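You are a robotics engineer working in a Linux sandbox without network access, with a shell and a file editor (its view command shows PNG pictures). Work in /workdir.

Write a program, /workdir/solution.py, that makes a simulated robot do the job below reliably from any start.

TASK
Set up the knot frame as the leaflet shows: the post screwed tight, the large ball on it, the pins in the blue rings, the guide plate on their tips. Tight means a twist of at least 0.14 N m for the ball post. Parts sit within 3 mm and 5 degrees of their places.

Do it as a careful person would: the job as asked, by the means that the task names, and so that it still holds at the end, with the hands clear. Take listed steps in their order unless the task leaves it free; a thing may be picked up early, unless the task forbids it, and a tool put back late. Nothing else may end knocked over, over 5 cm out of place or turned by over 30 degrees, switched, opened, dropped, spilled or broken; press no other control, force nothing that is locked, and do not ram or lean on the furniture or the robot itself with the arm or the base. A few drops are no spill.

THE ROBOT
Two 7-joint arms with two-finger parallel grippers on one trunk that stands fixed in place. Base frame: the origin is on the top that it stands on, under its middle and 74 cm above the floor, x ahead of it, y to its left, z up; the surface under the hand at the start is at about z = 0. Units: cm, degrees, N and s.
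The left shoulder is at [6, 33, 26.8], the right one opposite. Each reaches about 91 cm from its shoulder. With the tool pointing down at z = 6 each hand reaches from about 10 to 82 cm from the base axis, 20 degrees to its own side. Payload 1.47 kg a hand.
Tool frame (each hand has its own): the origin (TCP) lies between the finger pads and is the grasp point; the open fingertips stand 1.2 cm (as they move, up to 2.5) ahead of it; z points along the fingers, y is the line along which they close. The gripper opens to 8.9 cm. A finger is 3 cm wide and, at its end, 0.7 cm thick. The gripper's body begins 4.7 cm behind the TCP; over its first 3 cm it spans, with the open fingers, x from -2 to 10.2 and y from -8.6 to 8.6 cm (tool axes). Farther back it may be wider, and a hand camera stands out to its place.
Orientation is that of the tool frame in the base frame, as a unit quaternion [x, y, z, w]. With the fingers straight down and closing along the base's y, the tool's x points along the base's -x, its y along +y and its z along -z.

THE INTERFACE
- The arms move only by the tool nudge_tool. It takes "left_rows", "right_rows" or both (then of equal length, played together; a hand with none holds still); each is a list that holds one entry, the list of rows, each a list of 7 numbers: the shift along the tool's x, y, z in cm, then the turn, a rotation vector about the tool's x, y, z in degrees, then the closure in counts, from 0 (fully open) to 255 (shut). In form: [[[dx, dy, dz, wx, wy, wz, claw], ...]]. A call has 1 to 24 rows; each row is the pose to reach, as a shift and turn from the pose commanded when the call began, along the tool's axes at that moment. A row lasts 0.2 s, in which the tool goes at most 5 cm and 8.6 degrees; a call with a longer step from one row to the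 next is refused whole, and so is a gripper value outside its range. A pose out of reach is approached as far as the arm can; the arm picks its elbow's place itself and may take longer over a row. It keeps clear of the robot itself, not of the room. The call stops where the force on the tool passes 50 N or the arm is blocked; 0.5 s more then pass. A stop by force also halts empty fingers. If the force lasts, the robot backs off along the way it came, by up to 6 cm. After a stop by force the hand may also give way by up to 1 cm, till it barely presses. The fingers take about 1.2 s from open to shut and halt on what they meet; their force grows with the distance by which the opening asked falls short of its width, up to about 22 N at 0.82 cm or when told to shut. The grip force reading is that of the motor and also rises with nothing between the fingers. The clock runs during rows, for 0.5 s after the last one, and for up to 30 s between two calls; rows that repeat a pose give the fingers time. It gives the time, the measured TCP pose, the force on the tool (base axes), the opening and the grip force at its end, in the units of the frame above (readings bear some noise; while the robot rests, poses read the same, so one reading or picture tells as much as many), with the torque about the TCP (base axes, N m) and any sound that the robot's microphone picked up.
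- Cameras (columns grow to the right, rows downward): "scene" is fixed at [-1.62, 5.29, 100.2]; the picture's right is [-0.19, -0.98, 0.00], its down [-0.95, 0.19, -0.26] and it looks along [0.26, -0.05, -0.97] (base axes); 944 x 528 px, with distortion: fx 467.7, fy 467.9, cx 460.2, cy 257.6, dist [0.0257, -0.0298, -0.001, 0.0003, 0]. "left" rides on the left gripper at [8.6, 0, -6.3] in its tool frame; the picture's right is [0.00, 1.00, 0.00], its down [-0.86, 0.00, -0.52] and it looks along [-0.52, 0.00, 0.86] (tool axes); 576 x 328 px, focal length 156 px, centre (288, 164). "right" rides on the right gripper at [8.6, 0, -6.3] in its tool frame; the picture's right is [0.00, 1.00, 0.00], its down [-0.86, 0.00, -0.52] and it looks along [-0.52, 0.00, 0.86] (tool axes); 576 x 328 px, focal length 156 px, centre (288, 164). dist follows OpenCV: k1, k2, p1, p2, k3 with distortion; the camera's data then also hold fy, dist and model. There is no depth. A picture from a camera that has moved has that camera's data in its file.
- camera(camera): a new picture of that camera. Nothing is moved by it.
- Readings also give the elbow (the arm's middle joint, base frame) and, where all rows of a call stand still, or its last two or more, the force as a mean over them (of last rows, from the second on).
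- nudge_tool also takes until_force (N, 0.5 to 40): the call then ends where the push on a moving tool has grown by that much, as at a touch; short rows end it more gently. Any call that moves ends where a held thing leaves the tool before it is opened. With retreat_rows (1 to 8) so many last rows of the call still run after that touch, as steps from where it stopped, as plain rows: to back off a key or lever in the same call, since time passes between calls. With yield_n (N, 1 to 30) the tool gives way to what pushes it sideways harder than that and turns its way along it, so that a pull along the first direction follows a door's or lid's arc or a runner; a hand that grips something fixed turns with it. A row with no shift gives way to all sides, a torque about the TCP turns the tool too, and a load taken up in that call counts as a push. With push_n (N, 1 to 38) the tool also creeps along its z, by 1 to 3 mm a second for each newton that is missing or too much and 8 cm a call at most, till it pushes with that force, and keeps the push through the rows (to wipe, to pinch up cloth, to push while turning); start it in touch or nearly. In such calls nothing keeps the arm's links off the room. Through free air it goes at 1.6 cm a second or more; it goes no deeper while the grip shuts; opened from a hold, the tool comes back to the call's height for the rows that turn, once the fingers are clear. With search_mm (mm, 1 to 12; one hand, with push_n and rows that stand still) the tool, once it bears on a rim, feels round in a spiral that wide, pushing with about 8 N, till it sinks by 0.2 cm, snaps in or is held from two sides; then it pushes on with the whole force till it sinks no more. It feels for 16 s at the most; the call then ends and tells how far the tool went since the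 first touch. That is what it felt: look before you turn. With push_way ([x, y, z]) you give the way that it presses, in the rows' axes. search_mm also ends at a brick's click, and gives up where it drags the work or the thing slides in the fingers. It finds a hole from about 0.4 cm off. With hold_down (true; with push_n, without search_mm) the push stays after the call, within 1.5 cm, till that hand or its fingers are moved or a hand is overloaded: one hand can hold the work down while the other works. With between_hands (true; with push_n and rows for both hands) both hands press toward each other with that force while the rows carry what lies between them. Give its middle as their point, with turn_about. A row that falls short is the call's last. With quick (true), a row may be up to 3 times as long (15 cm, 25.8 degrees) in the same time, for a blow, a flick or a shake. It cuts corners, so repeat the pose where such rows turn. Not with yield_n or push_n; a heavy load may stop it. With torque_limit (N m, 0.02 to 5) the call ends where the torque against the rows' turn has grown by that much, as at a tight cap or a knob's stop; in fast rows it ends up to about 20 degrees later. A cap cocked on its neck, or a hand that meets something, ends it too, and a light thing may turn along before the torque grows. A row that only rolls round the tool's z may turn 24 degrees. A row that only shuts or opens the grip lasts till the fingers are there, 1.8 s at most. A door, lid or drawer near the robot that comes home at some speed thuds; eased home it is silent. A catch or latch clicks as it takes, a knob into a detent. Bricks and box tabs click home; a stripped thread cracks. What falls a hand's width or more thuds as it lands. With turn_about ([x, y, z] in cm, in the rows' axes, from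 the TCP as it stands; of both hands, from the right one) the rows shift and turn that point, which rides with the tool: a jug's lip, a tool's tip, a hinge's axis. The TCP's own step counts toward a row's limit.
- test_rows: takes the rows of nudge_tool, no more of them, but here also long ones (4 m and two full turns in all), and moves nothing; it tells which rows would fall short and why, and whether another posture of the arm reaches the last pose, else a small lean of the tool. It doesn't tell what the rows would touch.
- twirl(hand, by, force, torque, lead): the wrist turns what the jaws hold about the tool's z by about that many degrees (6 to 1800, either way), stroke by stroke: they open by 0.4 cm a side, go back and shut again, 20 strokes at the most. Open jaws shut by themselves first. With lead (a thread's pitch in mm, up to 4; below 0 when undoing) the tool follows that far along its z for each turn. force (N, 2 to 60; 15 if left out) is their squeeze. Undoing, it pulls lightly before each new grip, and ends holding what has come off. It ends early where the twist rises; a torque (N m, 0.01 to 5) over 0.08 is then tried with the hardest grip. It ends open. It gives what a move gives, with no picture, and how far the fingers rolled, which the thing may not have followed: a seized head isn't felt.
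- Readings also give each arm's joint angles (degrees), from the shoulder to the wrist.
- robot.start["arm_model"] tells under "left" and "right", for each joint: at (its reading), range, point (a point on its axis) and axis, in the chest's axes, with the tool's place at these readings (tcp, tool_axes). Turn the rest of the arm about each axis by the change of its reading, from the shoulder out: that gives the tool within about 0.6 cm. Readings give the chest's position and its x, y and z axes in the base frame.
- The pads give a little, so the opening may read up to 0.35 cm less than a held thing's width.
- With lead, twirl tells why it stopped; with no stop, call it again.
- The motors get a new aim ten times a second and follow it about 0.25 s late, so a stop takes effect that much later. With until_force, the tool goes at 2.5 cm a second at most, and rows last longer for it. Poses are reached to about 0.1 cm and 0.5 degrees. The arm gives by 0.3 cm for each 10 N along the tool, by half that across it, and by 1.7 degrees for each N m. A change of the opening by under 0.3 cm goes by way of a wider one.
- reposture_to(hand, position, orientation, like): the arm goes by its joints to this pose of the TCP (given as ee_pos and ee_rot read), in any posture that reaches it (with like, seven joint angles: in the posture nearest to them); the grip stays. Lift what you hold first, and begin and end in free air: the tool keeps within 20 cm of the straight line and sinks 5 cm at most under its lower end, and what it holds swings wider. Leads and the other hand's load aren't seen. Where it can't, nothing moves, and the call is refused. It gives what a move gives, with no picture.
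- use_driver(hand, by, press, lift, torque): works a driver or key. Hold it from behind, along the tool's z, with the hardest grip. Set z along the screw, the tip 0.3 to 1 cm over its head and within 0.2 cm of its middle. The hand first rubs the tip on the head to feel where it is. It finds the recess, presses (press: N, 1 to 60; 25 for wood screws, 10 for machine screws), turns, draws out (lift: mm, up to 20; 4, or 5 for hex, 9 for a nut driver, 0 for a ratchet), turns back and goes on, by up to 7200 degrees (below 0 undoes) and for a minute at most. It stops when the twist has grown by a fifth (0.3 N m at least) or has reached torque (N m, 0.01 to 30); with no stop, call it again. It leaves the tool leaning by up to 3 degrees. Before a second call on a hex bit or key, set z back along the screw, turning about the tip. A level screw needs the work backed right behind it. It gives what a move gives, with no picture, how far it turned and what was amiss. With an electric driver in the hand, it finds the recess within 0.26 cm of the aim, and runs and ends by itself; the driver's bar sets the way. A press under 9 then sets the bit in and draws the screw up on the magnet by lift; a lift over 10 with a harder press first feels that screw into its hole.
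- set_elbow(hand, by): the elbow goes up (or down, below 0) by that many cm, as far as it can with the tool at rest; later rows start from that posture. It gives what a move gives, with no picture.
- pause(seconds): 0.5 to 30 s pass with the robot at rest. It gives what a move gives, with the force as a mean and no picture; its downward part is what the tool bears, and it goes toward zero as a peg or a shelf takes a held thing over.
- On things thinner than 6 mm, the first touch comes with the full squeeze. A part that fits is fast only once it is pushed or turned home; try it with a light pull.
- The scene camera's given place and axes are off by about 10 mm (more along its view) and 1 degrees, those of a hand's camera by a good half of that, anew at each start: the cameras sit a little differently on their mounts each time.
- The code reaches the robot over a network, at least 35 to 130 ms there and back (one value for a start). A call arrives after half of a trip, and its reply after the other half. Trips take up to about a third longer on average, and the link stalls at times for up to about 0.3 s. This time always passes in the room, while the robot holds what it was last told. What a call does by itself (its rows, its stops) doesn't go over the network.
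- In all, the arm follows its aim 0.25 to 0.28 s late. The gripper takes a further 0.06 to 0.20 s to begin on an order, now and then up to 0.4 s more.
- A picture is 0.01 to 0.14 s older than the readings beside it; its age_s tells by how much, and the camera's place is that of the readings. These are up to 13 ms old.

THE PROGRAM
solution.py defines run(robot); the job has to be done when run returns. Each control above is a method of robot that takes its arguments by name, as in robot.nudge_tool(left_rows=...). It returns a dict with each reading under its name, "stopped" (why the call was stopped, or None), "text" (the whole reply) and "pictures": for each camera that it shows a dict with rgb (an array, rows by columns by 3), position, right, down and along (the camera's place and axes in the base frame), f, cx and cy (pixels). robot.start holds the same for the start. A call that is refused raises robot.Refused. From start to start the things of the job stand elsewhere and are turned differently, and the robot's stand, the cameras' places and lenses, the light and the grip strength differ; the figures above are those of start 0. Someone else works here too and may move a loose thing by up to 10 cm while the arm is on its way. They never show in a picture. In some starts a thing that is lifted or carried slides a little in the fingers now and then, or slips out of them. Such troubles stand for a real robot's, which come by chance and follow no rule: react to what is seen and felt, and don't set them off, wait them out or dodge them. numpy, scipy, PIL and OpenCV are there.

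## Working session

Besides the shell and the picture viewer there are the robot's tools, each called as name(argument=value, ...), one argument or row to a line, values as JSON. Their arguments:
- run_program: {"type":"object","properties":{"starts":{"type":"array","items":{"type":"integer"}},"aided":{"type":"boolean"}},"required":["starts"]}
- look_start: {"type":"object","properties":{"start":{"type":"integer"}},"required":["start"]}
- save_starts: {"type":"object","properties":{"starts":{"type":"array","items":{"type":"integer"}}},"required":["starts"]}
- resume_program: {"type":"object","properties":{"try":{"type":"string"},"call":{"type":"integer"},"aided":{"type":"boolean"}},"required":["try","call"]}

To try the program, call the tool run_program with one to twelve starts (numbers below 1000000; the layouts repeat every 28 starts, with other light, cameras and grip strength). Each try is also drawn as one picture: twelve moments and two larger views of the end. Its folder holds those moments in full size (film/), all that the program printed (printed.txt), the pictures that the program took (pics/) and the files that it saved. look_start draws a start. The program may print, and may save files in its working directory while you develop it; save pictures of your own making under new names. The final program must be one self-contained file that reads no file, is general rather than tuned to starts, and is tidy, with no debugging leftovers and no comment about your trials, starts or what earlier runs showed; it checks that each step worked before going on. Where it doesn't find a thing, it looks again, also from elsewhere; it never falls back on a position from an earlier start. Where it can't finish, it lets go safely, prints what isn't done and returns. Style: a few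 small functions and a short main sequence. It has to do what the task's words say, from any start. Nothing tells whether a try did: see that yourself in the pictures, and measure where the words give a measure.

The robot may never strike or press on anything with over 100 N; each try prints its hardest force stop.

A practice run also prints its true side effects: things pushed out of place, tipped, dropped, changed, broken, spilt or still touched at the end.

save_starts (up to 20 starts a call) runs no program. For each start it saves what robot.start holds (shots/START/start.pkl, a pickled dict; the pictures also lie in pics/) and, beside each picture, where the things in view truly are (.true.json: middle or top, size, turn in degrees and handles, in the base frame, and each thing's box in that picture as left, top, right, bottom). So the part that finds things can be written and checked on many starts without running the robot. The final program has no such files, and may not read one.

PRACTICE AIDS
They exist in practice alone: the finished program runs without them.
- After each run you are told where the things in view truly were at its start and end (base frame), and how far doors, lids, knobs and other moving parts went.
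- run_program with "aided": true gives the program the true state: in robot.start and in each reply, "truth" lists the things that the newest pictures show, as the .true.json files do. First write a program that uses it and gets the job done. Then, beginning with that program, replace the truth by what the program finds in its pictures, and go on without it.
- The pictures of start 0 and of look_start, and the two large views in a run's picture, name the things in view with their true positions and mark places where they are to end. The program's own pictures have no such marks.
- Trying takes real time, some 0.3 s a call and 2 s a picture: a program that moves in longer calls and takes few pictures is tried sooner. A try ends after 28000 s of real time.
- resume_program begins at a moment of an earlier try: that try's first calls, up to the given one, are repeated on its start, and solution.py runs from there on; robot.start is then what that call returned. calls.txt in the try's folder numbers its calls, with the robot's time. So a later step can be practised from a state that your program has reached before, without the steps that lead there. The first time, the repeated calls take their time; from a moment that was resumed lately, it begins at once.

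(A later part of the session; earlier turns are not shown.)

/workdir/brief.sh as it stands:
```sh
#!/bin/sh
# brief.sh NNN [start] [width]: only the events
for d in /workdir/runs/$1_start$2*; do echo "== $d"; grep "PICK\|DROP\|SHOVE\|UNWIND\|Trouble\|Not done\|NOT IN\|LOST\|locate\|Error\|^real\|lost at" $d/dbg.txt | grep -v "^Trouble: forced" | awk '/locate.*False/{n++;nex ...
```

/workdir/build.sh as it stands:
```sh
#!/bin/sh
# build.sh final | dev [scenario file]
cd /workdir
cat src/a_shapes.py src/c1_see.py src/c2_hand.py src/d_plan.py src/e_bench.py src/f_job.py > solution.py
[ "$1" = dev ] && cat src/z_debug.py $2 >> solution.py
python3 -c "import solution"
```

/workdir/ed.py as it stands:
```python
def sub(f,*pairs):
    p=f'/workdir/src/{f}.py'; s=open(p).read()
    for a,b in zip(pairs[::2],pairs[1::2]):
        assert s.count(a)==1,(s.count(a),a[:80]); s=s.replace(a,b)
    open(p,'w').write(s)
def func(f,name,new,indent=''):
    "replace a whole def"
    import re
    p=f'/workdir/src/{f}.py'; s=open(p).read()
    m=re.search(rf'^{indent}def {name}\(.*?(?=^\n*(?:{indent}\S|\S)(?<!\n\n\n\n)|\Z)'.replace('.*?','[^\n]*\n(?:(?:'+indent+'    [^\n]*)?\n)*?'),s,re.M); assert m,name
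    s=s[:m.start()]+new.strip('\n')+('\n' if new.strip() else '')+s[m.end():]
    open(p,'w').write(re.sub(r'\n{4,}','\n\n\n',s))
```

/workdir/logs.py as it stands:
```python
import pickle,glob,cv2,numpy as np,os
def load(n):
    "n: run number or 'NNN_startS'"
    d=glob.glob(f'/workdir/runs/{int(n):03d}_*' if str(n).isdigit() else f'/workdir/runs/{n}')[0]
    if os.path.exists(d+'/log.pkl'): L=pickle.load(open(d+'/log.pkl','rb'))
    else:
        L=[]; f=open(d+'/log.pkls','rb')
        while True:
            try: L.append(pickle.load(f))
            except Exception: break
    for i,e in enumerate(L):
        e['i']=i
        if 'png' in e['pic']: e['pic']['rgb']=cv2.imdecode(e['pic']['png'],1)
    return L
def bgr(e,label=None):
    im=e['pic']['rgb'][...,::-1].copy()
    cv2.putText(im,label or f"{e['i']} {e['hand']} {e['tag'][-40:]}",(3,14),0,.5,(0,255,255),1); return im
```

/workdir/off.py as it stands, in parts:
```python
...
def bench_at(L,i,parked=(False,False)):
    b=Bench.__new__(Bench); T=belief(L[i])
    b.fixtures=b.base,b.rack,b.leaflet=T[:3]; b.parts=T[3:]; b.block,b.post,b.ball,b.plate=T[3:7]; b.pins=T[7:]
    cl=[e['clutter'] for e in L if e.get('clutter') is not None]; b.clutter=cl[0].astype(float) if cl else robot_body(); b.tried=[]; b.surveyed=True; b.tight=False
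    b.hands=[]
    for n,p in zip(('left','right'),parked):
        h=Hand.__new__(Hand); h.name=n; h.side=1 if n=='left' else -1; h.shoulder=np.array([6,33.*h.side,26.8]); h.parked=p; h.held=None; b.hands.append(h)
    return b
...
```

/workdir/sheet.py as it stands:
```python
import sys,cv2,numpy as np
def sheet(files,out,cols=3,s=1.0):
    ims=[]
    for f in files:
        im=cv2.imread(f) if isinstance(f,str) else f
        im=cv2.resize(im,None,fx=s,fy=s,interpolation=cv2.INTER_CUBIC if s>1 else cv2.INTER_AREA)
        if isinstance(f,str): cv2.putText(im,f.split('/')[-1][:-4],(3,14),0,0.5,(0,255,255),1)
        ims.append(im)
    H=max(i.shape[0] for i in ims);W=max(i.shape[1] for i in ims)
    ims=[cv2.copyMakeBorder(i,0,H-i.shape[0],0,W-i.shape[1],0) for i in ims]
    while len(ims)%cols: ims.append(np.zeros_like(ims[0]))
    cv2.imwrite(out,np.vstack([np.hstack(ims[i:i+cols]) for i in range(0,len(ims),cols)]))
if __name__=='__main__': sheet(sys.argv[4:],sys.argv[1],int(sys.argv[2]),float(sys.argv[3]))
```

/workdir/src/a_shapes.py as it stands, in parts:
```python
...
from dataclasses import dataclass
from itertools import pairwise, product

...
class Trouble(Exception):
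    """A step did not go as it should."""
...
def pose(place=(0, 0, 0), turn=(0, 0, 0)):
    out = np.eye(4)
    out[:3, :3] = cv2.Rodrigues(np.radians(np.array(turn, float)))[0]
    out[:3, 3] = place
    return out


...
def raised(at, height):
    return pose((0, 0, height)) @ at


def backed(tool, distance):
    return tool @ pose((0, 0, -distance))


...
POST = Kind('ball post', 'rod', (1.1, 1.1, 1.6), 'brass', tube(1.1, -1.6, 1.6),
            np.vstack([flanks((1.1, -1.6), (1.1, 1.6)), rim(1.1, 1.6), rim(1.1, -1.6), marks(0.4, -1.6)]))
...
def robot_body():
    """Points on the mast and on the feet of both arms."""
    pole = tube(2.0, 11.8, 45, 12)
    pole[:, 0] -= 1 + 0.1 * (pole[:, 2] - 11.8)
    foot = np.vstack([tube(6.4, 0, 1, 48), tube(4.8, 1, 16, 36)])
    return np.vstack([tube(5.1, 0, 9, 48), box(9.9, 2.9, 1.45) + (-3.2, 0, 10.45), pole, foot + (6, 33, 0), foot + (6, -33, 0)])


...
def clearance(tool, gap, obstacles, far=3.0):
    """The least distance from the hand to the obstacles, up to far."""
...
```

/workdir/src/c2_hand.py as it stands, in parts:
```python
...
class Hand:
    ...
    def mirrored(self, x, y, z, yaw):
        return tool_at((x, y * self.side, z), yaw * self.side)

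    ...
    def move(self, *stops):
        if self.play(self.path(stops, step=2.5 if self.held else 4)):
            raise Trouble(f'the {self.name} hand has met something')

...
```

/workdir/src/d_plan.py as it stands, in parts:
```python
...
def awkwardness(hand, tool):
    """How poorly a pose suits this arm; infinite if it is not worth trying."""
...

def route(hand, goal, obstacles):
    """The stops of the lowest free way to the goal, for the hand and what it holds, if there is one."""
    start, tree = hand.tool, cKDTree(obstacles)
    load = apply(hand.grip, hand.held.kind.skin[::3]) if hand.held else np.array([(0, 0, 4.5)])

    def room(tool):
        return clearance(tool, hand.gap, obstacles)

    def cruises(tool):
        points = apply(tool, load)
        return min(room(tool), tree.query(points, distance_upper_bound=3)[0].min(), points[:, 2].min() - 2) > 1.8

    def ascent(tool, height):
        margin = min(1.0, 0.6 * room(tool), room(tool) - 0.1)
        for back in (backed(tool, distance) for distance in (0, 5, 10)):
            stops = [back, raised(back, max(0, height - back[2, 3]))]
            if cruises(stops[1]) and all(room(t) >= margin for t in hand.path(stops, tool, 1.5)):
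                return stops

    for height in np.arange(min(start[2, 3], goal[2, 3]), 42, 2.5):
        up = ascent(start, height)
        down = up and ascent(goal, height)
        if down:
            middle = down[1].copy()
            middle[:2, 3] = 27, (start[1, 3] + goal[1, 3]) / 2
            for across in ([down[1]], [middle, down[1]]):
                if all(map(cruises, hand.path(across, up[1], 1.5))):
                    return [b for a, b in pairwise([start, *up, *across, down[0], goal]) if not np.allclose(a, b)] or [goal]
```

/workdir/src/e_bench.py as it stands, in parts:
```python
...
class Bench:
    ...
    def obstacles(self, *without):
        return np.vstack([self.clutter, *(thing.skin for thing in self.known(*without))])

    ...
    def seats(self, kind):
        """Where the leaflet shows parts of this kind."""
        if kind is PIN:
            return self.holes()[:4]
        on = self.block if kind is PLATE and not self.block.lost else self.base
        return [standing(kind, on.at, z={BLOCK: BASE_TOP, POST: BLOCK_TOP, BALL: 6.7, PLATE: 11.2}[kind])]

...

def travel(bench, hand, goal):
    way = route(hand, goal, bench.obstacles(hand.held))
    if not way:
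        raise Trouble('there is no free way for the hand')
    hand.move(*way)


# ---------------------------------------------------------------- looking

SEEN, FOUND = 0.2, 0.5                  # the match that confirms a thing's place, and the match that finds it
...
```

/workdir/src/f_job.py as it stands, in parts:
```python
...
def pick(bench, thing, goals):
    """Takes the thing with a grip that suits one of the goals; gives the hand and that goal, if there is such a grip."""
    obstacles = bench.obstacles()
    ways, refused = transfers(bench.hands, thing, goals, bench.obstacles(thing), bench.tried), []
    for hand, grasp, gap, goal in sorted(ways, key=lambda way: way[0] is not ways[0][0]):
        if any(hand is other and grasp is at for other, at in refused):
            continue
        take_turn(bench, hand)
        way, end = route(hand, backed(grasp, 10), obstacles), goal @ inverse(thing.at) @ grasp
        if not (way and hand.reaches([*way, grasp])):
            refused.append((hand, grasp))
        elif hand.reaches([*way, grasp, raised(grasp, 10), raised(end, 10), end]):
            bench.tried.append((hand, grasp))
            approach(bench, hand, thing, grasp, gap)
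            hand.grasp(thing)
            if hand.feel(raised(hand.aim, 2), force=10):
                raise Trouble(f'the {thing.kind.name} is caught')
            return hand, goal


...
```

```bash
cd /workdir && cat off.py; cat ed.py; cat scen/drop.py
```

```text
import numpy as np,cv2,time,types,sys
from logs import load,bgr
from sheet import sheet
np.set_printoptions(suppress=True,precision=2,linewidth=200)
exec(''.join(open(f'src/{f}.py').read() for f in('a_shapes','c1_see','c2_hand','d_plan','e_bench','f_job')))
KINDS={k.name:k for k in(BASE,RACK,LEAFLET,BLOCK,POST,BALL,PLATE,PIN)}
NAMES={BLOCK:'pin block',POST:'ball post',BALL:'large core ball',PLATE:'guide plate',PIN:'frame pin'}
def view(L,i):
    e=L[i]; m=[x['mount'] for x in L if x['hand']==e['hand']][-1]
    class H: tool,gap,holder,mount=e['tool'],e['gap'],e['holder'],m
    v=View(H,e['pic']); v.e=e; return v
def belief(e): return [Thing(KINDS[n],a,l) for n,a,l in e['belief']]
def known(e): return [t for t in belief(e) if not t.lost]
def draw(v,things,s=3,box=None,others=(),inner=True):
    im=cv2.resize(v.rgb[...,::-1].astype(np.uint8),None,fx=s,fy=s,interpolation=cv2.INTER_CUBIC)
    for t in things:
        p,px,ac,_=v.outline(t.kind,t.at,[o for o in list(things)+list(others) if o is not t],inner)
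        for q in px: cv2.circle(im,tuple(np.round(((q+.5)*s-.5)*16).astype(int)),12,(0,255,0),-1,cv2.LINE_AA,4)
    if box:
        c=(v.pixels(things[0].at[:3,3])*s).astype(int); c=np.clip(c,box//2,np.array(im.shape[1::-1])-box//2); im=im[c[1]-box//2:c[1]+box//2,c[0]-box//2:c[0]+box//2]
    cv2.putText(im,str(v.e['i']),(3,14),0,.5,(0,255,255),1)
    return im
class FakeRobot:
    class Refused(Exception): pass
def bench_at(L,i,parked=(False,False)):
    b=Bench.__new__(Bench); T=belief(L[i])
    b.fixtures=b.base,b.rack,b.leaflet=T[:3]; b.parts=T[3:]; b.block,b.post,b.ball,b.plate=T[3:7]; b.pins=T[7:]
    cl=[e['clutter'] for e in L if e.get('clutter') is not None]; b.clutter=cl[0].astype(float) if cl else robot_body(); b.tried=[]; b.surveyed=True; b.tight=False
    b.hands=[]
    for n,p in zip(('left','right'),parked):
        h=Hand.__new__(Hand); h.name=n; h.side=1 if n=='left' else -1; h.shoulder=np.array([6,33.*h.side,26.8]); h.parked=p; h.held=None; b.hands.append(h)
    return b
def replay_views(L,idx):
    H={n:types.SimpleNamespace(mount=np.zeros(6)) for n in('left','right')}
    class HH:
        def __init__(s,n): s.name=n; s.mount=np.zeros(6)
    H={n:HH(n) for n in('left','right')}; V=[]
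    for i in idx:
        e=L[i]; h=H[e['hand']]; h.tool,h.gap,h.holder=e['tool'],e['gap'],e['holder']; v=View(h,e['pic']); v.e=e; V.append(v)
    return V,list(H.values())
def sub(f,*pairs):
    p=f'/workdir/src/{f}.py'; s=open(p).read()
    for a,b in zip(pairs[::2],pairs[1::2]):
        assert s.count(a)==1,(s.count(a),a[:80]); s=s.replace(a,b)
    open(p,'w').write(s)
def func(f,name,new,indent=''):
    "replace a whole def"
    import re
    p=f'/workdir/src/{f}.py'; s=open(p).read()
    m=re.search(rf'^{indent}def {name}\(.*?(?=^\n*(?:{indent}\S|\S)(?<!\n\n\n\n)|\Z)'.replace('.*?','[^\n]*\n(?:(?:'+indent+'    [^\n]*)?\n)*?'),s,re.M); assert m,name
    s=s[:m.start()]+new.strip('\n')+('\n' if new.strip() else '')+s[m.end():]
    open(p,'w').write(re.sub(r'\n{4,}','\n\n\n',s))
DROPS={BLOCK:1,POST:1,BALL:0,PIN:4,PLATE:1}
_deliver=deliver
def deliver(bench,hand,goal,depth):
    thing=hand.held; rng=np.random.default_rng(int(abs(hand.tool[:3,3]).sum()*1000))
    if DROPS[thing.kind]<=0 or length((goal-bench.base.at)[:2,3])>4 or getattr(thing,'dropped',0)>=1: return _deliver(bench,hand,goal,depth)
    DROPS[thing.kind]-=1; thing.dropped=getattr(thing,'dropped',0)+1
    P=hand.path(route(hand,raised(goal,depth+2.5)@inverse(hand.grip),bench.obstacles(thing)),step=2.5); P+=P[-1:]*5
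    k=rng.integers(2,len(P)-4)
    if k>14: hand.play(P[:k-12]); P=P[k-12:]; k=12
    P=P[:k+5]; rows=hand.rows(P)
    for r in rows[hand.name+'_rows'][0][k:]: r[6]=int((OPEN-thing.kind.width-.35)/.0351)
    hand.reply=hand.robot.nudge_tool(**rows); hand.follow(P[-1]); thing.at=hand.tool@hand.grip; hand.held=None; hand.claw=None; thing.lost=True
    say('FORCED DROP',thing.kind.name,r2(thing.at[:3,3]))
    raise Trouble(f'forced drop {rng.random():.3f}')
```

```bash
cd /workdir && cat > t50.py <<'EOF'
from off import *
L=load('028_start5'); b=bench_at(L,len(L)-1)
b.post.at=b.seats(POST)[0]@pose((0,0,.5))
h=b.hands[1]
def mk(p,q):
    t=pose(p); t[:3,:3]=Rotation.from_quat(q).as_matrix(); return t
for p in ([25.05,-.42,8.92],[24,1.26,10.15]):
    t=mk(p,[0.75, -0.431, 0.434, 0.251])
    ob=b.obstacles()
    print(p,[round(clearance(raised(t,z),3.34,ob),2) for z in range(0,26,2)])
    print('  body',[round(clearance(raised(t,z),3.34,robot_body()),2) for z in range(0,26,2)])
    h.reply={'right_ee_pos':p,'right_ee_rot':[0.75, -0.431, 0.434, 0.251],'right_finger_gap':3.34,'right_joint angles':[68.4, 32.3, 14.2, 109.2, -38.1, 95.6, 160.8]}
    h.aim=h.tool
    w=route(h,h.mirrored(*READY),ob); print([ (x[:3,3].round(1)) for x in w])
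    print(awkwardness(h,t), backed(t,25)[:3,3])
EOF
python3 t50.py
```

```text
[25.05, -0.42, 8.92] [np.float64(3.0), np.float64(3.0), np.float64(3.0), np.float64(3.0), np.float64(3.0), np.float64(3.0), np.float64(3.0), np.float64(3.0), np.float64(3.0), np.float64(3.0), np.float64(3.0), np.float64(3.0), np.float64(3.0)]
  body [np.float64(3.0), np.float64(3.0), np.float64(3.0), np.float64(3.0), np.float64(3.0), np.float64(3.0), np.float64(3.0), np.float64(3.0), np.float64(3.0), np.float64(3.0), np.float64(3.0), np.float64(3.0), np.float64(3.0)]
[array([22.9,  3.3, 11.4]), array([ 27. , -11.2,  34. ]), array([ 30., -22.,  34.])]
6.493207557904757 [14.18 18.35 21.35]
[24, 1.26, 10.15] [np.float64(3.0), np.float64(3.0), np.float64(3.0), np.float64(3.0), np.float64(3.0), np.float64(3.0), np.float64(3.0), np.float64(3.0), np.float64(3.0), np.float64(3.0), np.float64(3.0), np.float64(3.0), np.float64(3.0)]
  body [np.float64(3.0), np.float64(3.0), np.float64(3.0), np.float64(3.0), np.float64(3.0), np.float64(3.0), np.float64(3.0), np.float64(3.0), np.float64(3.0), np.float64(3.0), np.float64(3.0), np.float64(3.0), np.float64(3.0)]
[array([24. ,  1.3, 12.6]), array([ 27. , -10.4,  34. ]), array([ 30., -22.,  34.])]
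8.029171094644953 [13.13 20.03 22.58]
```

```bash
cd /workdir && python3 - <<'EOF'
from ed import *
sub('d_plan','''def route(hand, goal, obstacles):
    """The stops of the lowest free way to the goal, for the hand and what it holds, if there is one."""''','''def routes(hand, goal, obstacles):
    """The stops of free ways to the goal, for the hand and what it holds, the lowest first."""''',
'''                    return [b for a, b in pairwise([start, *up, *across, down[0], goal]) if not np.allclose(a, b)] or [goal]
''','''                    yield [b for a, b in pairwise([start, *up, *across, down[0], goal]) if not np.allclose(a, b)] or [goal]


def route(hand, goal, obstacles):
    return next(routes(hand, goal, obstacles), None)
''')
func('e_bench','travel','''
def travel(bench, hand, goal):
    """Takes the lowest free way that the arm can follow; failing that, the lowest as far as it gets."""
    obstacles = bench.obstacles(hand.held)
    way = next(filter(hand.reaches, islice(routes(hand, goal, obstacles), 8)), None) or route(hand, goal, obstacles)
    if not way:
        raise Trouble('there is no free way for the hand')
    hand.move(*way)
''')
sub('a_shapes','import pairwise, product','import islice, pairwise, product')
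sub('f_job','raised(end, 10), end]):','raised(end, 10), end, backed(end, 10)]):')
EOF
./brief.sh 028 2 200 | head -120
```

```text
== /workdir/runs/028_start2
[77] PICK pin block at 29.4 7.90 1.25 right yaw -114 lean 0,0 room 3.0
[108] DROP pin block 23.1 -5.89 8.74
[144]   locate pin block 29.4 1.98 2.06 tilt 18 err 0.01 -0.02 0.06 tilt 17.9/17
[144] PICK pin block at 29.4 1.98 2.06 right yaw -127 lean 0,-15 room 2.9
[212] PICK ball post at 30.4 -15.8 1.60 right yaw -150 lean 0,0 room 0.8
[232] DROP ball post 26.2 -9.93 8.72
[277]   locate ball post 32.7 -13.5 1.60 tilt 111 err 0.04 0.03 0.10 tilt 111.2/68
[277] PICK ball post at 32.7 -13.5 1.60 right yaw -142 lean -0,15 room 0.4
[356]   locate ball post 36.1 8.06 1.10 tilt 90 err 0.01 -0.04 0 tilt 90.0/89
[370] PICK ball post at 36.1 8.06 1.10 left yaw -130 lean -0,-30 room 3.0
[423]   UNWIND left [ -25.  -17.   38.  111. -170.  -82.  160.] [ 25. -42.  -0. 134.  -0.  88.  -5.] True
[443] PICK ball post at 23.2 -5.99 5.80 left yaw 114 lean -0,0 room 1.5
[634] PICK large ball at 28.3 17.4 1.90 left yaw 120 lean 0,0 room 2.8
Trouble: something is in the way to the large ball
[699]   locate large ball 28.3 17.3 1.90 tilt 0 err 0.02 -0.04 0
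[699] PICK large ball at 28.3 17.3 1.90 left yaw 165 lean 0,0 room 2.4
[750] PICK pin at 21.5 -19.2 6.15 left yaw 150 lean 0,0 room 2.5
[774] DROP pin 21.4 -9.85 20.3
[829]   locate pin 22.2 -13.2 2.71 tilt 66 err 0.10 -1.08 0.11 tilt 66.0/66
[843] PICK pin at 22.2 -13.2 2.71 right yaw -83 lean 0,15 room 0.4
[1062] PICK pin at 25.0 -21.1 6.15 left yaw 150 lean 0,0 room 2.5
[1084] DROP pin 21.3 -3.71 21.8
[1135]   locate pin 22.5 -21.7 2.66 tilt 88 err 0.39 -0.04 0.06 tilt 88.4/90
[1145] PICK pin at 22.5 -21.7 2.66 left yaw 62 lean 0,0 room 1.8
Trouble: something is in the way to the pin
[1206]   locate pin 22.5 -21.9 2.59 tilt 89 err 0.30 -0.20 -0.01 tilt 88.7/90
[1215] PICK pin at 22.5 -21.9 2.59 left yaw 62 lean 0,0 room 0.8
[1412] PICK pin at 28.5 -23.0 6.15 right yaw 150 lean 0,0 room 2.5
[1433] DROP pin 26.0 -11.7 19.5
[1476]   locate pin 31.2 -12.7 0.40 tilt 90 err -0.47 0.02 0 tilt 90.0/90
[1476] PICK pin at 31.2 -12.7 0.40 right yaw -103 lean 0,0 room 1.2
[1606] PICK pin at 32.0 -24.8 6.15 right yaw -135 lean 0,0 room 3.0
[1625] DROP pin 27.2 -10.4 19.3
[1690]   locate pin 21.3 -15.6 0.40 tilt 90 err 0.15 -0.16 0 tilt 90.0/90
[1690] SHOVE pin 21.3 -15.6 0.40
[1767]   locate pin 21.2 -15.4 0.40 tilt 90 err 0.31 -0.30 0 tilt 90.0/90
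[1767] SHOVE pin 21.2 -15.4 0.40
[1837]   locate pin 22.8 -15.7 0.40 tilt 90 err 0.20 -0.20 0 tilt 90.0/90
[1837] SHOVE pin 22.8 -15.7 0.40
[1914]   locate pin 28.8 -18.7 0.40 tilt 90 err 0.26 -0.12 0 tilt 90.0/90
[1914] SHOVE pin 28.8 -18.7 0.40
[2003]   locate pin 36.0 -19.4 0.40 tilt 90 err 0.13 0.45 0 tilt 90.0/90
[2003] PICK pin at 36.0 -19.4 0.40 right yaw 152 lean 0,0 room 1.3
[2017]   confirm1 pin 0 LOST err 0.12 0.42 0 tilt 90.0/90
Trouble: the pin does not lie as it did
[2064]   locate pin 33.4 -22.7 0.40 tilt 90 err 0.01 -0.09 0 tilt 90.0/90
   (1 not found)
[2117]   locate pin 32.4 -22.5 6.25 tilt 0 err -0.91 0.15 5.85 tilt 0.0/90
   (1 not found)
[2159]   locate pin 26.4 -5.50 4.18 tilt 48 err 1.09 2.50 -2.82 tilt 47.5/0
   (1 not found)
[2182]   UNWIND left [-112.   49.  154.  133.  -20.   93.   19.] [ 26. -42.  -1. 134.  -0.  88.  -5.] True
   (4 not found)
[2245]   UNWIND right [ 93. -61. -36. 131. -32. 103.  36.] [ 26. -42.  -0. 134.  -0.  88.  -5.] True
   (2 not found)
[2301]   locate pin 21.3 -6.00 6.95 tilt 0 err -0.08 -2.00 -0.05
   (4 not found)
Trouble: the pin is nowhere to be seen
[2407]   locate pin 33.4 -22.7 0.40 tilt 90 err 0.01 -0.03 0 tilt 90.0/90
   (1 not found)
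[2459]   locate pin 33.9 -23.4 5.98 tilt 19 err 0.57 -0.73 5.58 tilt 18.6/90
   (1 not found)
[2501]   locate pin 22.2 -0.17 8.60 tilt 38 err 0.84 3.83 1.60 tilt 37.5/0
   (3 not found)
[2546]   locate pin 21.1 -1.75 6.20 tilt 40 err -0.25 2.25 -0.80 tilt 39.9/0
   (3 not found)
[2629]   locate pin 20.1 -2.84 5.50 tilt 0 err -1.26 1.16 -1.50
   (5 not found)
Trouble: the pin is nowhere to be seen
[2768]   locate pin 33.4 -22.8 0.40 tilt 90 err 0.04 -0.13 0 tilt 90.0/90
   (1 not found)
[2821]   locate pin 32.3 -22.3 6.50 tilt 0 err -1.10 0.31 6.10 tilt 0.0/90
   (1 not found)
[2863]   locate pin 33.5 -22.7 0.40 tilt 90 err 0.18 -0.07 0 tilt 90.0/90
   (2 not found)
[2931]   locate pin 33.4 -22.9 0.40 tilt 90 err 0 -0.22 0 tilt 90.0/90
[2937] PICK pin at 33.4 -22.9 0.40 right yaw -27 lean 0,0 room 0.5
[3054] PICK guide plate at 15.5 5.15 0.50 left yaw 90 lean -0,-0 room 1.2
[3077] DROP guide plate 16.9 4.22 12.7
[3120]   locate guide plate 15.4 4.67 0.50 tilt 0 err -0.03 -0.03 0 yaw -0.4
[3135] PICK guide plate at 15.4 4.67 0.50 right yaw -27 lean 0,0 room 2.3
real 2319
```

```bash
cd /workdir
./build.sh dev && python3 -c "print([112+k for k in (0,1,4,6,11,12,13,16,20,21,26,27)])"
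```

```text
[112, 113, 116, 118, 123, 124, 125, 128, 132, 133, 138, 139]
```

run_program(
  starts=[112,113,116,118,123,124,125,128,132,133,138,139],
  aided=true,
)

```text
start 112: the program ran to its end; ended at 464 s after 361 calls; force stops 0; side effects: none; picture: runs/030_start112/film.png
truly, at the start (base frame, cm): pin block middle [12.5, -6.1, 1.3], turned 179.0 degrees; large core ball middle [31.6, 15.1, 1.9], turned 17.0 degrees; frame pin middle [21.5, -9.2, 6.2], turned 90.0 degrees; frame pin middle [25.0, -11.1, 6.2], turned 90.0 degrees; frame pin middle [28.6, -12.9, 6.2], turned 90.0 degrees; frame pin middle [32.1, -14.8, 6.2], turned 90.0 degrees; guide plate middle [10.8, 10.8, 0.5], turned 112.0 degrees; ball post middle [21.6, -17.6, 1.6], turned -79.0 degrees; knot frame leaflet middle [53.9, -1.8, 13.3], turned -90.0 degrees; small core ball middle [35.3, -2.9, 2.1], turned 90.0 degrees; spindle cap middle [38.8, 34.0, 0.9], turned -90.0 degrees; thumb nut middle [32.8, 35.0, 0.8], turned -90.0 degrees; red buckle tongue middle [22.9, 32.2, 0.7], turned -10.0 degrees
truly, at the end (base frame, cm): pin block middle [23.3, 4.0, 2.5], turned -180.0 degrees; large core ball middle [31.6, 15.1, 1.9], turned 17.0 degrees; frame pin middle [21.5, -9.2, 6.2], turned 90.0 degrees; frame pin middle [25.0, -11.1, 6.2], turned 90.0 degrees; frame pin middle [28.6, -12.9, 6.2], turned 90.0 degrees; frame pin middle [32.1, -14.8, 6.2], turned 90.0 degrees; guide plate middle [10.8, 10.8, 0.5], turned 112.0 degrees; ball post middle [18.1, -18.5, 1.1], turned -80.0 degrees; bobbin spindle middle [39.8, 62.6, 4.2], turned 90.0 degrees; cuff loom bed middle [25.4, 60.0, 2.1], turned -90.0 degrees; bobbin spindle middle [39.8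, 57.4, 4.2], turned 90.0 degrees; green bobbin middle [40.3, 48.5, 2.2], turned 90.0 degrees; cuff loom leaflet middle [58.6, 60.0, 13.3], turned -90.0 degrees; short post middle [32.1, 43.7, 3.1], turned 96.0 degrees

start 113: the program ran to its end; ended at 754 s after 369 calls; force stops 0; side effects: none; picture: runs/030_start113/film.png
truly, at the start (base frame, cm): pin block middle [20.1, 18.4, 1.3], turned -73.0 degrees; large core ball middle [33.0, 5.5, 1.9], turned -119.0 degrees; frame pin middle [21.5, -14.2, 6.2], turned 90.0 degrees; frame pin middle [25.0, -16.1, 6.2], turned 90.0 degrees; frame pin middle [28.6, -17.9, 6.2], turned 90.0 degrees; frame pin middle [32.1, -19.8, 6.2], turned 90.0 degrees; guide plate middle [31.2, 14.0, 0.5], turned -3.0 degrees; ball post middle [24.7, -27.3, 1.6], turned -91.0 degrees; spindle cap middle [38.8, 29.0, 0.9], turned -90.0 degrees; knot frame leaflet middle [52.7, -6.9, 13.3], turned -87.0 degrees; thumb nut middle [32.8, 30.0, 0.8], turned -90.0 degrees; small core ball middle [35.3, -7.9, 2.1], turned 90.0 degrees; short post middle [32.1, 38.7, 3.1], turned 96.0 degrees; red buckle tongue middle [22.9, 27.2, 0.7], turned -10.0 degrees; green bobbin middle [40.3, 43.5, 2.2], turned 90.0 degrees; bobbin spindle middle [39.8, 52.4, 4.2], turned 90.0 degrees
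truly, at the end (base frame, cm): pin block middle [23.3, -1.0, 2.5], turned -90.0 degrees; large core ball middle [23.3, -1.0, 8.6], turned -96.0 degrees; frame pin middle [21.3, -3.0, 7.0], turned 78.0 degrees; frame pin middle [21.3, 1.0, 7.0], turned 32.0 degrees; frame pin middle [25.3, -3.0, 7.0], turned 123.0 degrees; frame pin middle [25.3, 1.0, 7.0], turned 87.0 degrees; guide plate middle [23.3, -1.0, 11.7], turned 0.0 degrees; ball post middle [23.3, -1.0, 5.3], turned -95.0 degrees; cuff loom bed middle [25.4, 55.0, 2.1], turned -90.0 degrees; bobbin spindle middle [39.8, 52.4, 4.2], turned 90.0 degrees; cuff loom leaflet middle [58.6, 55.0, 13.3], turned -90.0 degrees; green bobbin middle [40.3, 43.5, 2.2], turned 90.0 degrees

start 116: the program ran to its end; ended at 821 s after 411 calls; force stops 0; side effects: none; picture: runs/030_start116/film.png
truly, at the start (base frame, cm): pin block middle [34.1, 15.9, 1.3], turned 123.0 degrees; large core ball middle [37.5, -13.7, 1.9], turned 95.0 degrees; frame pin middle [21.5, -14.2, 6.2], turned 90.0 degrees; frame pin middle [25.0, -16.1, 6.2], turned 90.0 degrees; frame pin middle [28.6, -17.9, 6.2], turned 90.0 degrees; frame pin middle [32.1, -19.8, 6.2], turned 90.0 degrees; guide plate middle [11.0, -10.8, 0.5], turned -39.0 degrees; ball post middle [24.7, 16.2, 1.6], turned 42.0 degrees; small core ball middle [35.3, -7.9, 2.1], turned 90.0 degrees; knot frame leaflet middle [53.1, -8.7, 13.3], turned -93.0 degrees; red buckle tongue middle [22.9, 27.2, 0.7], turned -10.0 degrees; spindle cap middle [38.8, 29.0, 0.9], turned -90.0 degrees; thumb nut middle [32.8, 30.0, 0.8], turned -90.0 degrees
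truly, at the end (base frame, cm): pin block middle [23.3, -1.0, 2.5], turned 90.0 degrees; large core ball middle [23.3, -1.0, 8.6], turned 108.0 degrees; frame pin middle [21.3, -3.0, 7.0], turned 167.0 degrees; frame pin middle [21.3, 1.0, 7.0], turned -147.0 degrees; frame pin middle [25.3, -3.0, 7.0], turned 123.0 degrees; frame pin middle [25.3, 1.0, 7.0], turned 122.0 degrees; guide plate middle [23.3, -1.0, 11.7], turned 0.0 degrees; ball post middle [23.3, -1.0, 5.3], turned 26.0 degrees; orange bobbin middle [40.3, 66.5, 2.2], turned 90.0 degrees; bobbin spindle middle [39.8, 57.6, 4.2], turned 90.0 degrees; cuff loom bed middle [25.4, 55.0, 2.1], turned -90.0 degrees; bobbin spindle middle [39.8, 52.4, 4.2], turned 90.0 degrees; cuff loom leaflet middle [58.7, 55.0, 13.3], turned -90.0 degrees; green bobbin middle [40.3, 43.5, 2.2], turned 90.0 degrees

start 118: the program ran to its end; ended at 749 s after 364 calls; force stops 0; side effects: none; picture: runs/030_start118/film.png
truly, at the start (base frame, cm): pin block middle [15.9, 4.9, 1.3], turned 123.0 degrees; large core ball middle [27.0, 10.8, 1.9], turned 112.0 degrees; frame pin middle [21.5, -24.2, 6.2], turned 90.0 degrees; frame pin middle [25.0, -26.1, 6.2], turned 90.0 degrees; frame pin middle [28.6, -27.9, 6.2], turned 90.0 degrees; frame pin middle [32.1, -29.8, 6.2], turned 90.0 degrees; guide plate middle [36.1, 2.2, 0.5], turned 93.0 degrees; ball post middle [12.6, -6.3, 1.6], turned 15.0 degrees; knot frame leaflet middle [53.7, -6.0, 13.3], turned -95.0 degrees; small core ball middle [35.3, -17.9, 2.1], turned 90.0 degrees; spindle cap middle [38.8, 19.0, 0.9], turned -90.0 degrees; thumb nut middle [32.8, 20.0, 0.8], turned -90.0 degrees; red buckle tongue middle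 [22.9, 17.2, 0.7], turned -10.0 degrees; short post middle [32.1, 28.6, 3.1], turned 96.0 degrees
truly, at the end (base frame, cm): pin block middle [23.3, -11.0, 2.5], turned 90.0 degrees; large core ball middle [23.3, -11.0, 8.6], turned 97.0 degrees; frame pin middle [21.3, -13.0, 7.0], turned 62.0 degrees; frame pin middle [21.3, -9.0, 7.0], turned 32.0 degrees; frame pin middle [25.3, -12.9, 7.0], turned 122.0 degrees; frame pin middle [25.3, -9.0, 7.0], turned 133.0 degrees; guide plate middle [23.2, -11.0, 11.7], turned 90.0 degrees; ball post middle [23.3, -11.0, 5.3], turned -29.0 degrees; long post middle [32.0, 63.5, 3.1], turned -95.0 degrees; orange bobbin middle [40.3, 56.5, 2.2], turned 90.0 degrees; bobbin spindle middle [39.8, 47.6, 4.2], turned 90.0 degrees; white sample bracelet middle [24.4, 92.3, 0.9], turned -58.0 degrees; cuff loom bed middle [25.4, 45.0, 2.1], turned -90.0 degrees; bobbin spindle middle [39.8, 42.4, 4.2], turned 90.0 degrees; purple sample bracelet middle [12.2, 92.7, 0.9], turned 132.0 degrees

start 123: the program ran to its end; ended at 770 s after 380 calls; force stops 0; side effects: none; picture: runs/030_start123/film.png
truly, at the start (base frame, cm): pin block middle [15.1, 6.9, 1.3], turned 50.0 degrees; large core ball middle [41.7, -1.1, 1.9], turned 175.0 degrees; frame pin middle [26.5, -19.2, 6.2], turned 90.0 degrees; frame pin middle [30.0, -21.1, 6.2], turned 90.0 degrees; frame pin middle [33.6, -22.9, 6.2], turned 90.0 degrees; frame pin middle [37.1, -24.8, 6.2], turned 90.0 degrees; guide plate middle [34.3, 4.6, 0.5], turned 59.0 degrees; ball post middle [15.9, -2.0, 1.6], turned -140.0 degrees; knot frame leaflet middle [58.9, -4.3, 13.3], turned -80.0 degrees; small core ball middle [40.3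, -12.9, 2.1], turned 90.0 degrees; spindle cap middle [43.8, 24.0, 0.9], turned -90.0 degrees; thumb nut middle [37.8, 25.0, 0.8], turned -90.0 degrees; red buckle tongue middle [27.9, 22.2, 0.7], turned -10.0 degrees; short post middle [37.1, 33.6, 3.1], turned 96.0 degrees
truly, at the end (base frame, cm): pin block middle [28.3, -6.0, 2.5], turned 0.0 degrees; large core ball middle [28.3, -6.0, 8.6], turned -172.0 degrees; frame pin middle [26.3, -3.9, 7.0], turned 168.0 degrees; frame pin middle [26.2, -7.9, 7.0], turned -148.0 degrees; frame pin middle [30.3, -4.0, 7.0], turned 123.0 degrees; frame pin middle [30.2, -8.0, 7.0], turned 122.0 degrees; guide plate middle [28.3, -6.0, 11.7], turned 90.0 degrees; ball post middle [28.3, -6.0, 5.3], turned 176.0 degrees; orange bobbin middle [45.3, 61.5, 2.2], turned 90.0 degrees; cuff loom bed middle [30.4, 50.0, 2.1], turned -90.0 degrees; bobbin spindle middle [44.8, 52.6, 4.2], turned 90.0 degrees; bobbin spindle middle [44.8, 47.4, 4.2], turned 90.0 degrees

start 124: the program ran to its end; ended at 738 s after 351 calls; force stops 0; side effects: none; picture: runs/030_start124/film.png
truly, at the start (base frame, cm): pin block middle [19.2, -17.1, 1.3], turned 71.0 degrees; large core ball middle [38.1, -32.8, 1.9], turned 73.0 degrees; frame pin middle [26.5, -19.2, 6.2], turned 90.0 degrees; frame pin middle [30.0, -21.0, 6.2], turned 90.0 degrees; frame pin middle [33.6, -22.9, 6.2], turned 90.0 degrees; frame pin middle [37.1, -24.8, 6.2], turned 90.0 degrees; guide plate middle [28.8, 7.3, 0.5], turned 5.0 degrees; ball post middle [12.6, -2.6, 1.6], turned 119.0 degrees; small core ball middle [40.3, -12.9, 2.1], turned 90.0 degrees; knot frame leaflet middle [58.1, -5.0, 13.3], turned -89.0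 degrees; red buckle tongue middle [27.9, 22.2, 0.7], turned -10.0 degrees; thumb nut middle [37.8, 25.0, 0.8], turned -90.0 degrees; spindle cap middle [43.8, 24.0, 0.9], turned -90.0 degrees
truly, at the end (base frame, cm): pin block middle [28.3, -6.0, 2.5], turned 90.0 degrees; large core ball middle [28.3, -6.0, 8.6], turned 82.0 degrees; frame pin middle [26.3, -4.0, 7.0], turned 169.0 degrees; frame pin middle [26.3, -8.0, 7.0], turned -148.0 degrees; frame pin middle [30.3, -4.0, 7.0], turned 124.0 degrees; frame pin middle [30.3, -7.9, 7.0], turned 122.0 degrees; guide plate middle [28.3, -6.0, 11.7], turned 0.0 degrees; ball post middle [28.3, -6.0, 5.3], turned 145.0 degrees; cuff loom bed middle [30.4, 50.0, 2.1], turned -90.0 degrees

start 125: the program ran to its end; ended at 761 s after 378 calls; force stops 0; side effects: none; picture: runs/030_start125/film.png
truly, at the start (base frame, cm): pin block middle [20.5, 4.8, 1.3], turned 1.0 degrees; large core ball middle [40.1, -2.6, 1.9], turned 163.0 degrees; frame pin middle [26.5, -24.2, 6.2], turned 90.0 degrees; frame pin middle [30.0, -26.1, 6.2], turned 90.0 degrees; frame pin middle [33.6, -27.9, 6.2], turned 90.0 degrees; frame pin middle [37.1, -29.8, 6.2], turned 90.0 degrees; guide plate middle [34.9, 7.7, 0.5], turned 85.0 degrees; ball post middle [31.2, 0.0, 1.6], turned -58.0 degrees; knot frame leaflet middle [60.2, -15.8, 13.3], turned -105.0 degrees; small core ball middle [40.3, -17.9, 2.1], turned 90.0 degrees; spindle cap middle [43.8, 19.0, 0.9], turned -90.0 degrees; thumb nut middle [37.8, 20.0, 0.8], turned -90.0 degrees; red buckle tongue middle [27.9, 17.2, 0.7], turned -10.0 degrees; short post middle [37.1, 28.6, 3.1], turned 96.0 degrees; green bobbin middle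 [45.3, 33.5, 2.2], turned 90.0 degrees
truly, at the end (base frame, cm): pin block middle [28.3, -11.0, 2.5], turned 0.0 degrees; large core ball middle [28.3, -11.0, 8.6], turned 170.0 degrees; frame pin middle [26.3, -9.0, 7.0], turned 152.0 degrees; frame pin middle [26.4, -12.9, 7.0], turned -147.0 degrees; frame pin middle [30.3, -8.9, 7.0], turned 123.0 degrees; frame pin middle [30.3, -13.0, 7.0], turned 123.0 degrees; guide plate middle [28.3, -10.9, 11.7], turned 90.0 degrees; ball post middle [28.3, -11.0, 5.3], turned -99.0 degrees; cuff loom bed middle [30.4, 45.0, 2.1], turned -90.0 degrees; bobbin spindle middle [44.8, 47.6, 4.2], turned 90.0 degrees; bobbin spindle middle [44.8, 42.4, 4.2], turned 90.0 degrees

start 128: the program ran to its end; ended at 795 s after 392 calls; force stops 0; side effects: none; picture: runs/030_start128/film.png
truly, at the start (base frame, cm): pin block middle [12.8, 5.8, 1.3], turned -68.0 degrees; large core ball middle [32.3, 21.0, 1.9], turned -9.0 degrees; frame pin middle [21.5, -4.2, 6.2], turned 90.0 degrees; frame pin middle [25.0, -6.1, 6.2], turned 90.0 degrees; frame pin middle [28.6, -7.9, 6.2], turned 90.0 degrees; frame pin middle [32.1, -9.8, 6.2], turned 90.0 degrees; guide plate middle [15.5, 20.1, 0.5], turned -95.0 degrees; ball post middle [23.4, 30.2, 1.6], turned -122.0 degrees; knot frame leaflet middle [50.8, 2.8, 13.3], turned -92.0 degrees; small core ball middle [35.3, 2.1, 2.1], turned 90.0 degrees; spindle cap middle [38.8, 39.0, 0.9], turned -90.0 degrees; thumb nut middle [32.8, 40.0, 0.8], turned -90.0 degrees; red buckle tongue middle [22.9, 37.2, 0.7], turned -10.0 degrees; short post middle [32.1, 48.6, 3.1], turned 96.0 degrees; green bobbin middle [40.3, 53.5, 2.2], turned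 90.0 degrees
truly, at the end (base frame, cm): pin block middle [23.3, 9.0, 2.5], turned -90.0 degrees; large core ball middle [23.3, 9.0, 8.6], turned -30.0 degrees; frame pin middle [21.3, 11.0, 7.0], turned 78.0 degrees; frame pin middle [21.3, 7.0, 7.0], turned 33.0 degrees; frame pin middle [25.3, 11.0, 7.0], turned 122.0 degrees; frame pin middle [25.3, 7.0, 7.0], turned 88.0 degrees; guide plate middle [23.2, 9.1, 11.7], turned -90.0 degrees; ball post middle [23.3, 9.0, 5.3], turned -175.0 degrees; cuff loom bed middle [25.4, 65.0, 2.1], turned -90.0 degrees; green bobbin middle [40.3, 53.5, 2.2], turned 90.0 degrees; short post middle [32.1, 48.6, 3.1], turned 96.0 degrees; cuff loom leaflet middle [58.7, 65.0, 13.3], turned -90.0 degrees

start 132: the program ran to its end; ended at 754 s after 377 calls; force stops 0; side effects: none; picture: runs/030_start132/film.png
truly, at the start (base frame, cm): pin block middle [10.7, 16.3, 1.3], turned -50.0 degrees; large core ball middle [47.0, -19.2, 1.9], turned 108.0 degrees; frame pin middle [26.5, -9.2, 6.2], turned 90.0 degrees; frame pin middle [30.0, -11.0, 6.2], turned 90.0 degrees; frame pin middle [33.6, -12.9, 6.2], turned 90.0 degrees; frame pin middle [37.1, -14.8, 6.2], turned 90.0 degrees; guide plate middle [38.5, 21.5, 0.5], turned -171.0 degrees; ball post middle [20.0, -6.1, 1.6], turned -5.0 degrees; spindle cap middle [43.8, 34.0, 0.9], turned -90.0 degrees; thumb nut middle [37.8, 35.0, 0.8], turned -90.0 degrees; short post middle [37.1, 43.7, 3.1], turned 96.0 degrees; green bobbin middle [45.3, 48.5, 2.2], turned 90.0 degrees; red buckle tongue middle [27.9, 32.2, 0.7], turned -10.0 degrees; knot frame leaflet middle [59.5, 7.3, 13.3], turned -98.0 degrees; small core ball middle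 [40.3, -2.9, 2.1], turned 90.0 degrees; bobbin spindle middle [44.8, 57.4, 4.2], turned 90.0 degrees
truly, at the end (base frame, cm): pin block middle [28.3, 4.1, 2.5], turned 0.0 degrees; large core ball middle [28.3, 4.0, 8.6], turned 88.0 degrees; frame pin middle [26.3, 2.1, 7.0], turned 168.0 degrees; frame pin middle [26.3, 6.0, 7.0], turned -147.0 degrees; frame pin middle [30.3, 2.1, 7.0], turned 122.0 degrees; frame pin middle [30.3, 6.1, 7.0], turned 123.0 degrees; guide plate middle [28.3, 4.0, 11.7], turned -180.0 degrees; ball post middle [28.3, 4.0, 5.3], turned 26.0 degrees; cuff loom bed middle [30.4, 60.0, 2.1], turned -90.0 degrees; long post middle [37.0, 78.5, 3.1], turned -95.0 degrees; bobbin spindle middle [44.8, 62.6, 4.2], turned 90.0 degrees; orange bobbin middle [45.3, 71.5, 2.2], turned 90.0 degrees; bobbin spindle middle [44.8, 57.4, 4.2], turned 90.0 degrees; green bobbin middle [45.3, 48.5, 2.2], turned 90.0 degrees; short post middle [37.1, 43.7, 3.1], turned 96.0 degrees

start 133: the program ran to its end; ended at 811 s after 418 calls; force stops 0; side effects: none; picture: runs/030_start133/film.png
truly, at the start (base frame, cm): pin block middle [23.7, 22.9, 1.3], turned 132.0 degrees; large core ball middle [13.7, 0.8, 1.9], turned -96.0 degrees; frame pin middle [26.5, -9.2, 6.2], turned 90.0 degrees; frame pin middle [30.0, -11.0, 6.2], turned 90.0 degrees; frame pin middle [33.6, -12.9, 6.2], turned 90.0 degrees; frame pin middle [37.1, -14.8, 6.2], turned 90.0 degrees; guide plate middle [39.4, 15.6, 0.5], turned 34.0 degrees; ball post middle [40.9, -22.4, 1.6], turned 58.0 degrees; small core ball middle [40.3, -2.9, 2.1], turned 90.0 degrees; knot frame leaflet middle [58.3, -3.0, 13.3], turned -85.0 degrees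; red buckle tongue middle [27.9, 32.2, 0.7], turned -10.0 degrees; thumb nut middle [37.8, 35.0, 0.8], turned -90.0 degrees; spindle cap middle [43.8, 34.0, 0.9], turned -90.0 degrees; short post middle [37.1, 43.7, 3.1], turned 96.0 degrees
truly, at the end (base frame, cm): pin block middle [28.3, 4.0, 2.5], turned 91.0 degrees; large core ball middle [28.3, 4.0, 8.6], turned -45.0 degrees; frame pin middle [26.3, 6.0, 7.0], turned 167.0 degrees; frame pin middle [26.3, 2.0, 7.0], turned -146.0 degrees; frame pin middle [30.3, 6.0, 7.0], turned 123.0 degrees; frame pin middle [30.3, 2.0, 7.0], turned 123.0 degrees; guide plate middle [28.4, 4.0, 11.7], turned 1.0 degrees; ball post middle [28.3, 4.0, 5.3], turned 85.0 degrees; cuff loom bed middle [30.4, 60.0, 2.1], turned -90.0 degrees; long post middle [37.0, 78.5, 3.1], turned -95.0 degrees; bobbin spindle middle [44.8, 62.6, 4.2], turned 90.0 degrees; orange bobbin middle [45.3, 71.5, 2.2], turned 90.0 degrees; bobbin spindle middle [44.8, 57.4, 4.2], turned 90.0 degrees; green bobbin middle [45.3, 48.5, 2.2], turned 90.0 degrees; short post middle [37.1, 43.7, 3.1], turned 96.0 degrees

start 138: the program ran to its end; ended at 767 s after 384 calls; force stops 0; side effects: none; picture: runs/030_start138/film.png
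truly, at the start (base frame, cm): pin block middle [16.2, 2.1, 1.3], turned -37.0 degrees; large core ball middle [37.7, -15.7, 1.9], turned 109.0 degrees; frame pin middle [26.5, -14.2, 6.2], turned 90.0 degrees; frame pin middle [30.0, -16.0, 6.2], turned 90.0 degrees; frame pin middle [33.6, -17.9, 6.2], turned 90.0 degrees; frame pin middle [37.1, -19.8, 6.2], turned 90.0 degrees; guide plate middle [27.0, 19.3, 0.5], turned 64.0 degrees; ball post middle [17.5, -10.6, 1.6], turned 50.0 degrees; knot frame leaflet middle [59.1, -7.7, 13.3], turned -94.0 degrees; small core ball middle [40.3, -7.9, 2.1], turned 90.0 degrees; spindle cap middle [43.8, 29.0, 0.9], turned -90.0 degrees; thumb nut middle [37.8, 30.0, 0.8], turned -90.0 degrees; red buckle tongue middle [27.9, 27.2, 0.7], turned -10.0 degrees; short post middle [37.1, 38.7, 3.1], turned 96.0 degrees
truly, at the end (base frame, cm): pin block middle [28.3, -1.0, 2.5], turned -90.0 degrees; large core ball middle [28.3, -1.0, 8.6], turned -176.0 degrees; frame pin middle [26.2, 1.0, 7.0], turned 168.0 degrees; frame pin middle [26.3, -3.0, 7.0], turned -148.0 degrees; frame pin middle [30.3, 1.0, 7.0], turned 123.0 degrees; frame pin middle [30.3, -3.0, 7.0], turned 123.0 degrees; guide plate middle [28.3, -1.1, 11.7], turned 90.0 degrees; ball post middle [28.3, -1.0, 5.3], turned 66.0 degrees; cuff loom bed middle [30.4, 55.0, 2.1], turned -90.0 degrees; orange bobbin middle [45.3, 66.5, 2.2], turned 90.0 degrees; bobbin spindle middle [44.8, 57.6, 4.2], turned 90.0 degrees; bobbin spindle middle [44.8, 52.4, 4.2], turned 90.0 degrees

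start 139: the program ran to its end; ended at 724 s after 349 calls; force stops 0; side effects: none; picture: runs/030_start139/film.png
truly, at the start (base frame, cm): pin block middle [11.9, 20.7, 1.3], turned 1.0 degrees; large core ball middle [13.8, 3.8, 1.9], turned 99.0 degrees; frame pin middle [21.5, -14.2, 6.2], turned 90.0 degrees; frame pin middle [25.0, -16.1, 6.2], turned 90.0 degrees; frame pin middle [28.6, -17.9, 6.2], turned 90.0 degrees; frame pin middle [32.1, -19.8, 6.2], turned 90.0 degrees; guide plate middle [34.4, 14.2, 0.5], turned -112.0 degrees; ball post middle [37.0, -26.5, 1.6], turned 168.0 degrees; knot frame leaflet middle [50.9, -3.2, 13.3], turned -92.0 degrees; spindle cap middle [38.8, 29.0, 0.9], turned -90.0 degrees; small core ball middle [35.3, -7.9, 2.1], turned 90.0 degrees; thumb nut middle [32.8, 30.0, 0.8], turned -90.0 degrees; short post middle [32.1, 38.7, 3.1], turned 96.0 degrees; red buckle tongue middle [22.9, 27.2, 0.7], turned -10.0 degrees; green bobbin middle [40.3, 43.5, 2.2], turned 90.0 degrees; bobbin spindle middle [39.8, 52.4, 4.2], turned 90.0 degrees
truly, at the end (base frame, cm): pin block middle [23.3, -1.0, 2.5], turned 90.0 degrees; large core ball middle [23.3, -1.0, 8.6], turned 32.0 degrees; frame pin middle [21.3, -3.0, 7.0], turned 168.0 degrees; frame pin middle [21.3, 1.0, 7.0], turned -147.0 degrees; frame pin middle [25.3, -2.9, 7.0], turned 121.0 degrees; frame pin middle [25.3, 1.0, 7.0], turned 123.0 degrees; guide plate middle [23.3, -1.0, 11.7], turned 180.0 degrees; ball post middle [23.3, -1.0, 5.3], turned -140.0 degrees; orange bobbin middle [40.3, 66.5, 2.2], turned 90.0 degrees; bobbin spindle middle [39.8, 57.6, 4.2], turned 90.0 degrees; cuff loom bed middle [25.4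, 55.0, 2.1], turned -90.0 degrees; bobbin spindle middle [39.8, 52.4, 4.2], turned 90.0 degrees; cuff loom leaflet middle [58.6, 55.0, 13.3], turned -90.0 degrees; green bobbin middle [40.3, 43.5, 2.2], turned 90.0 degrees
```

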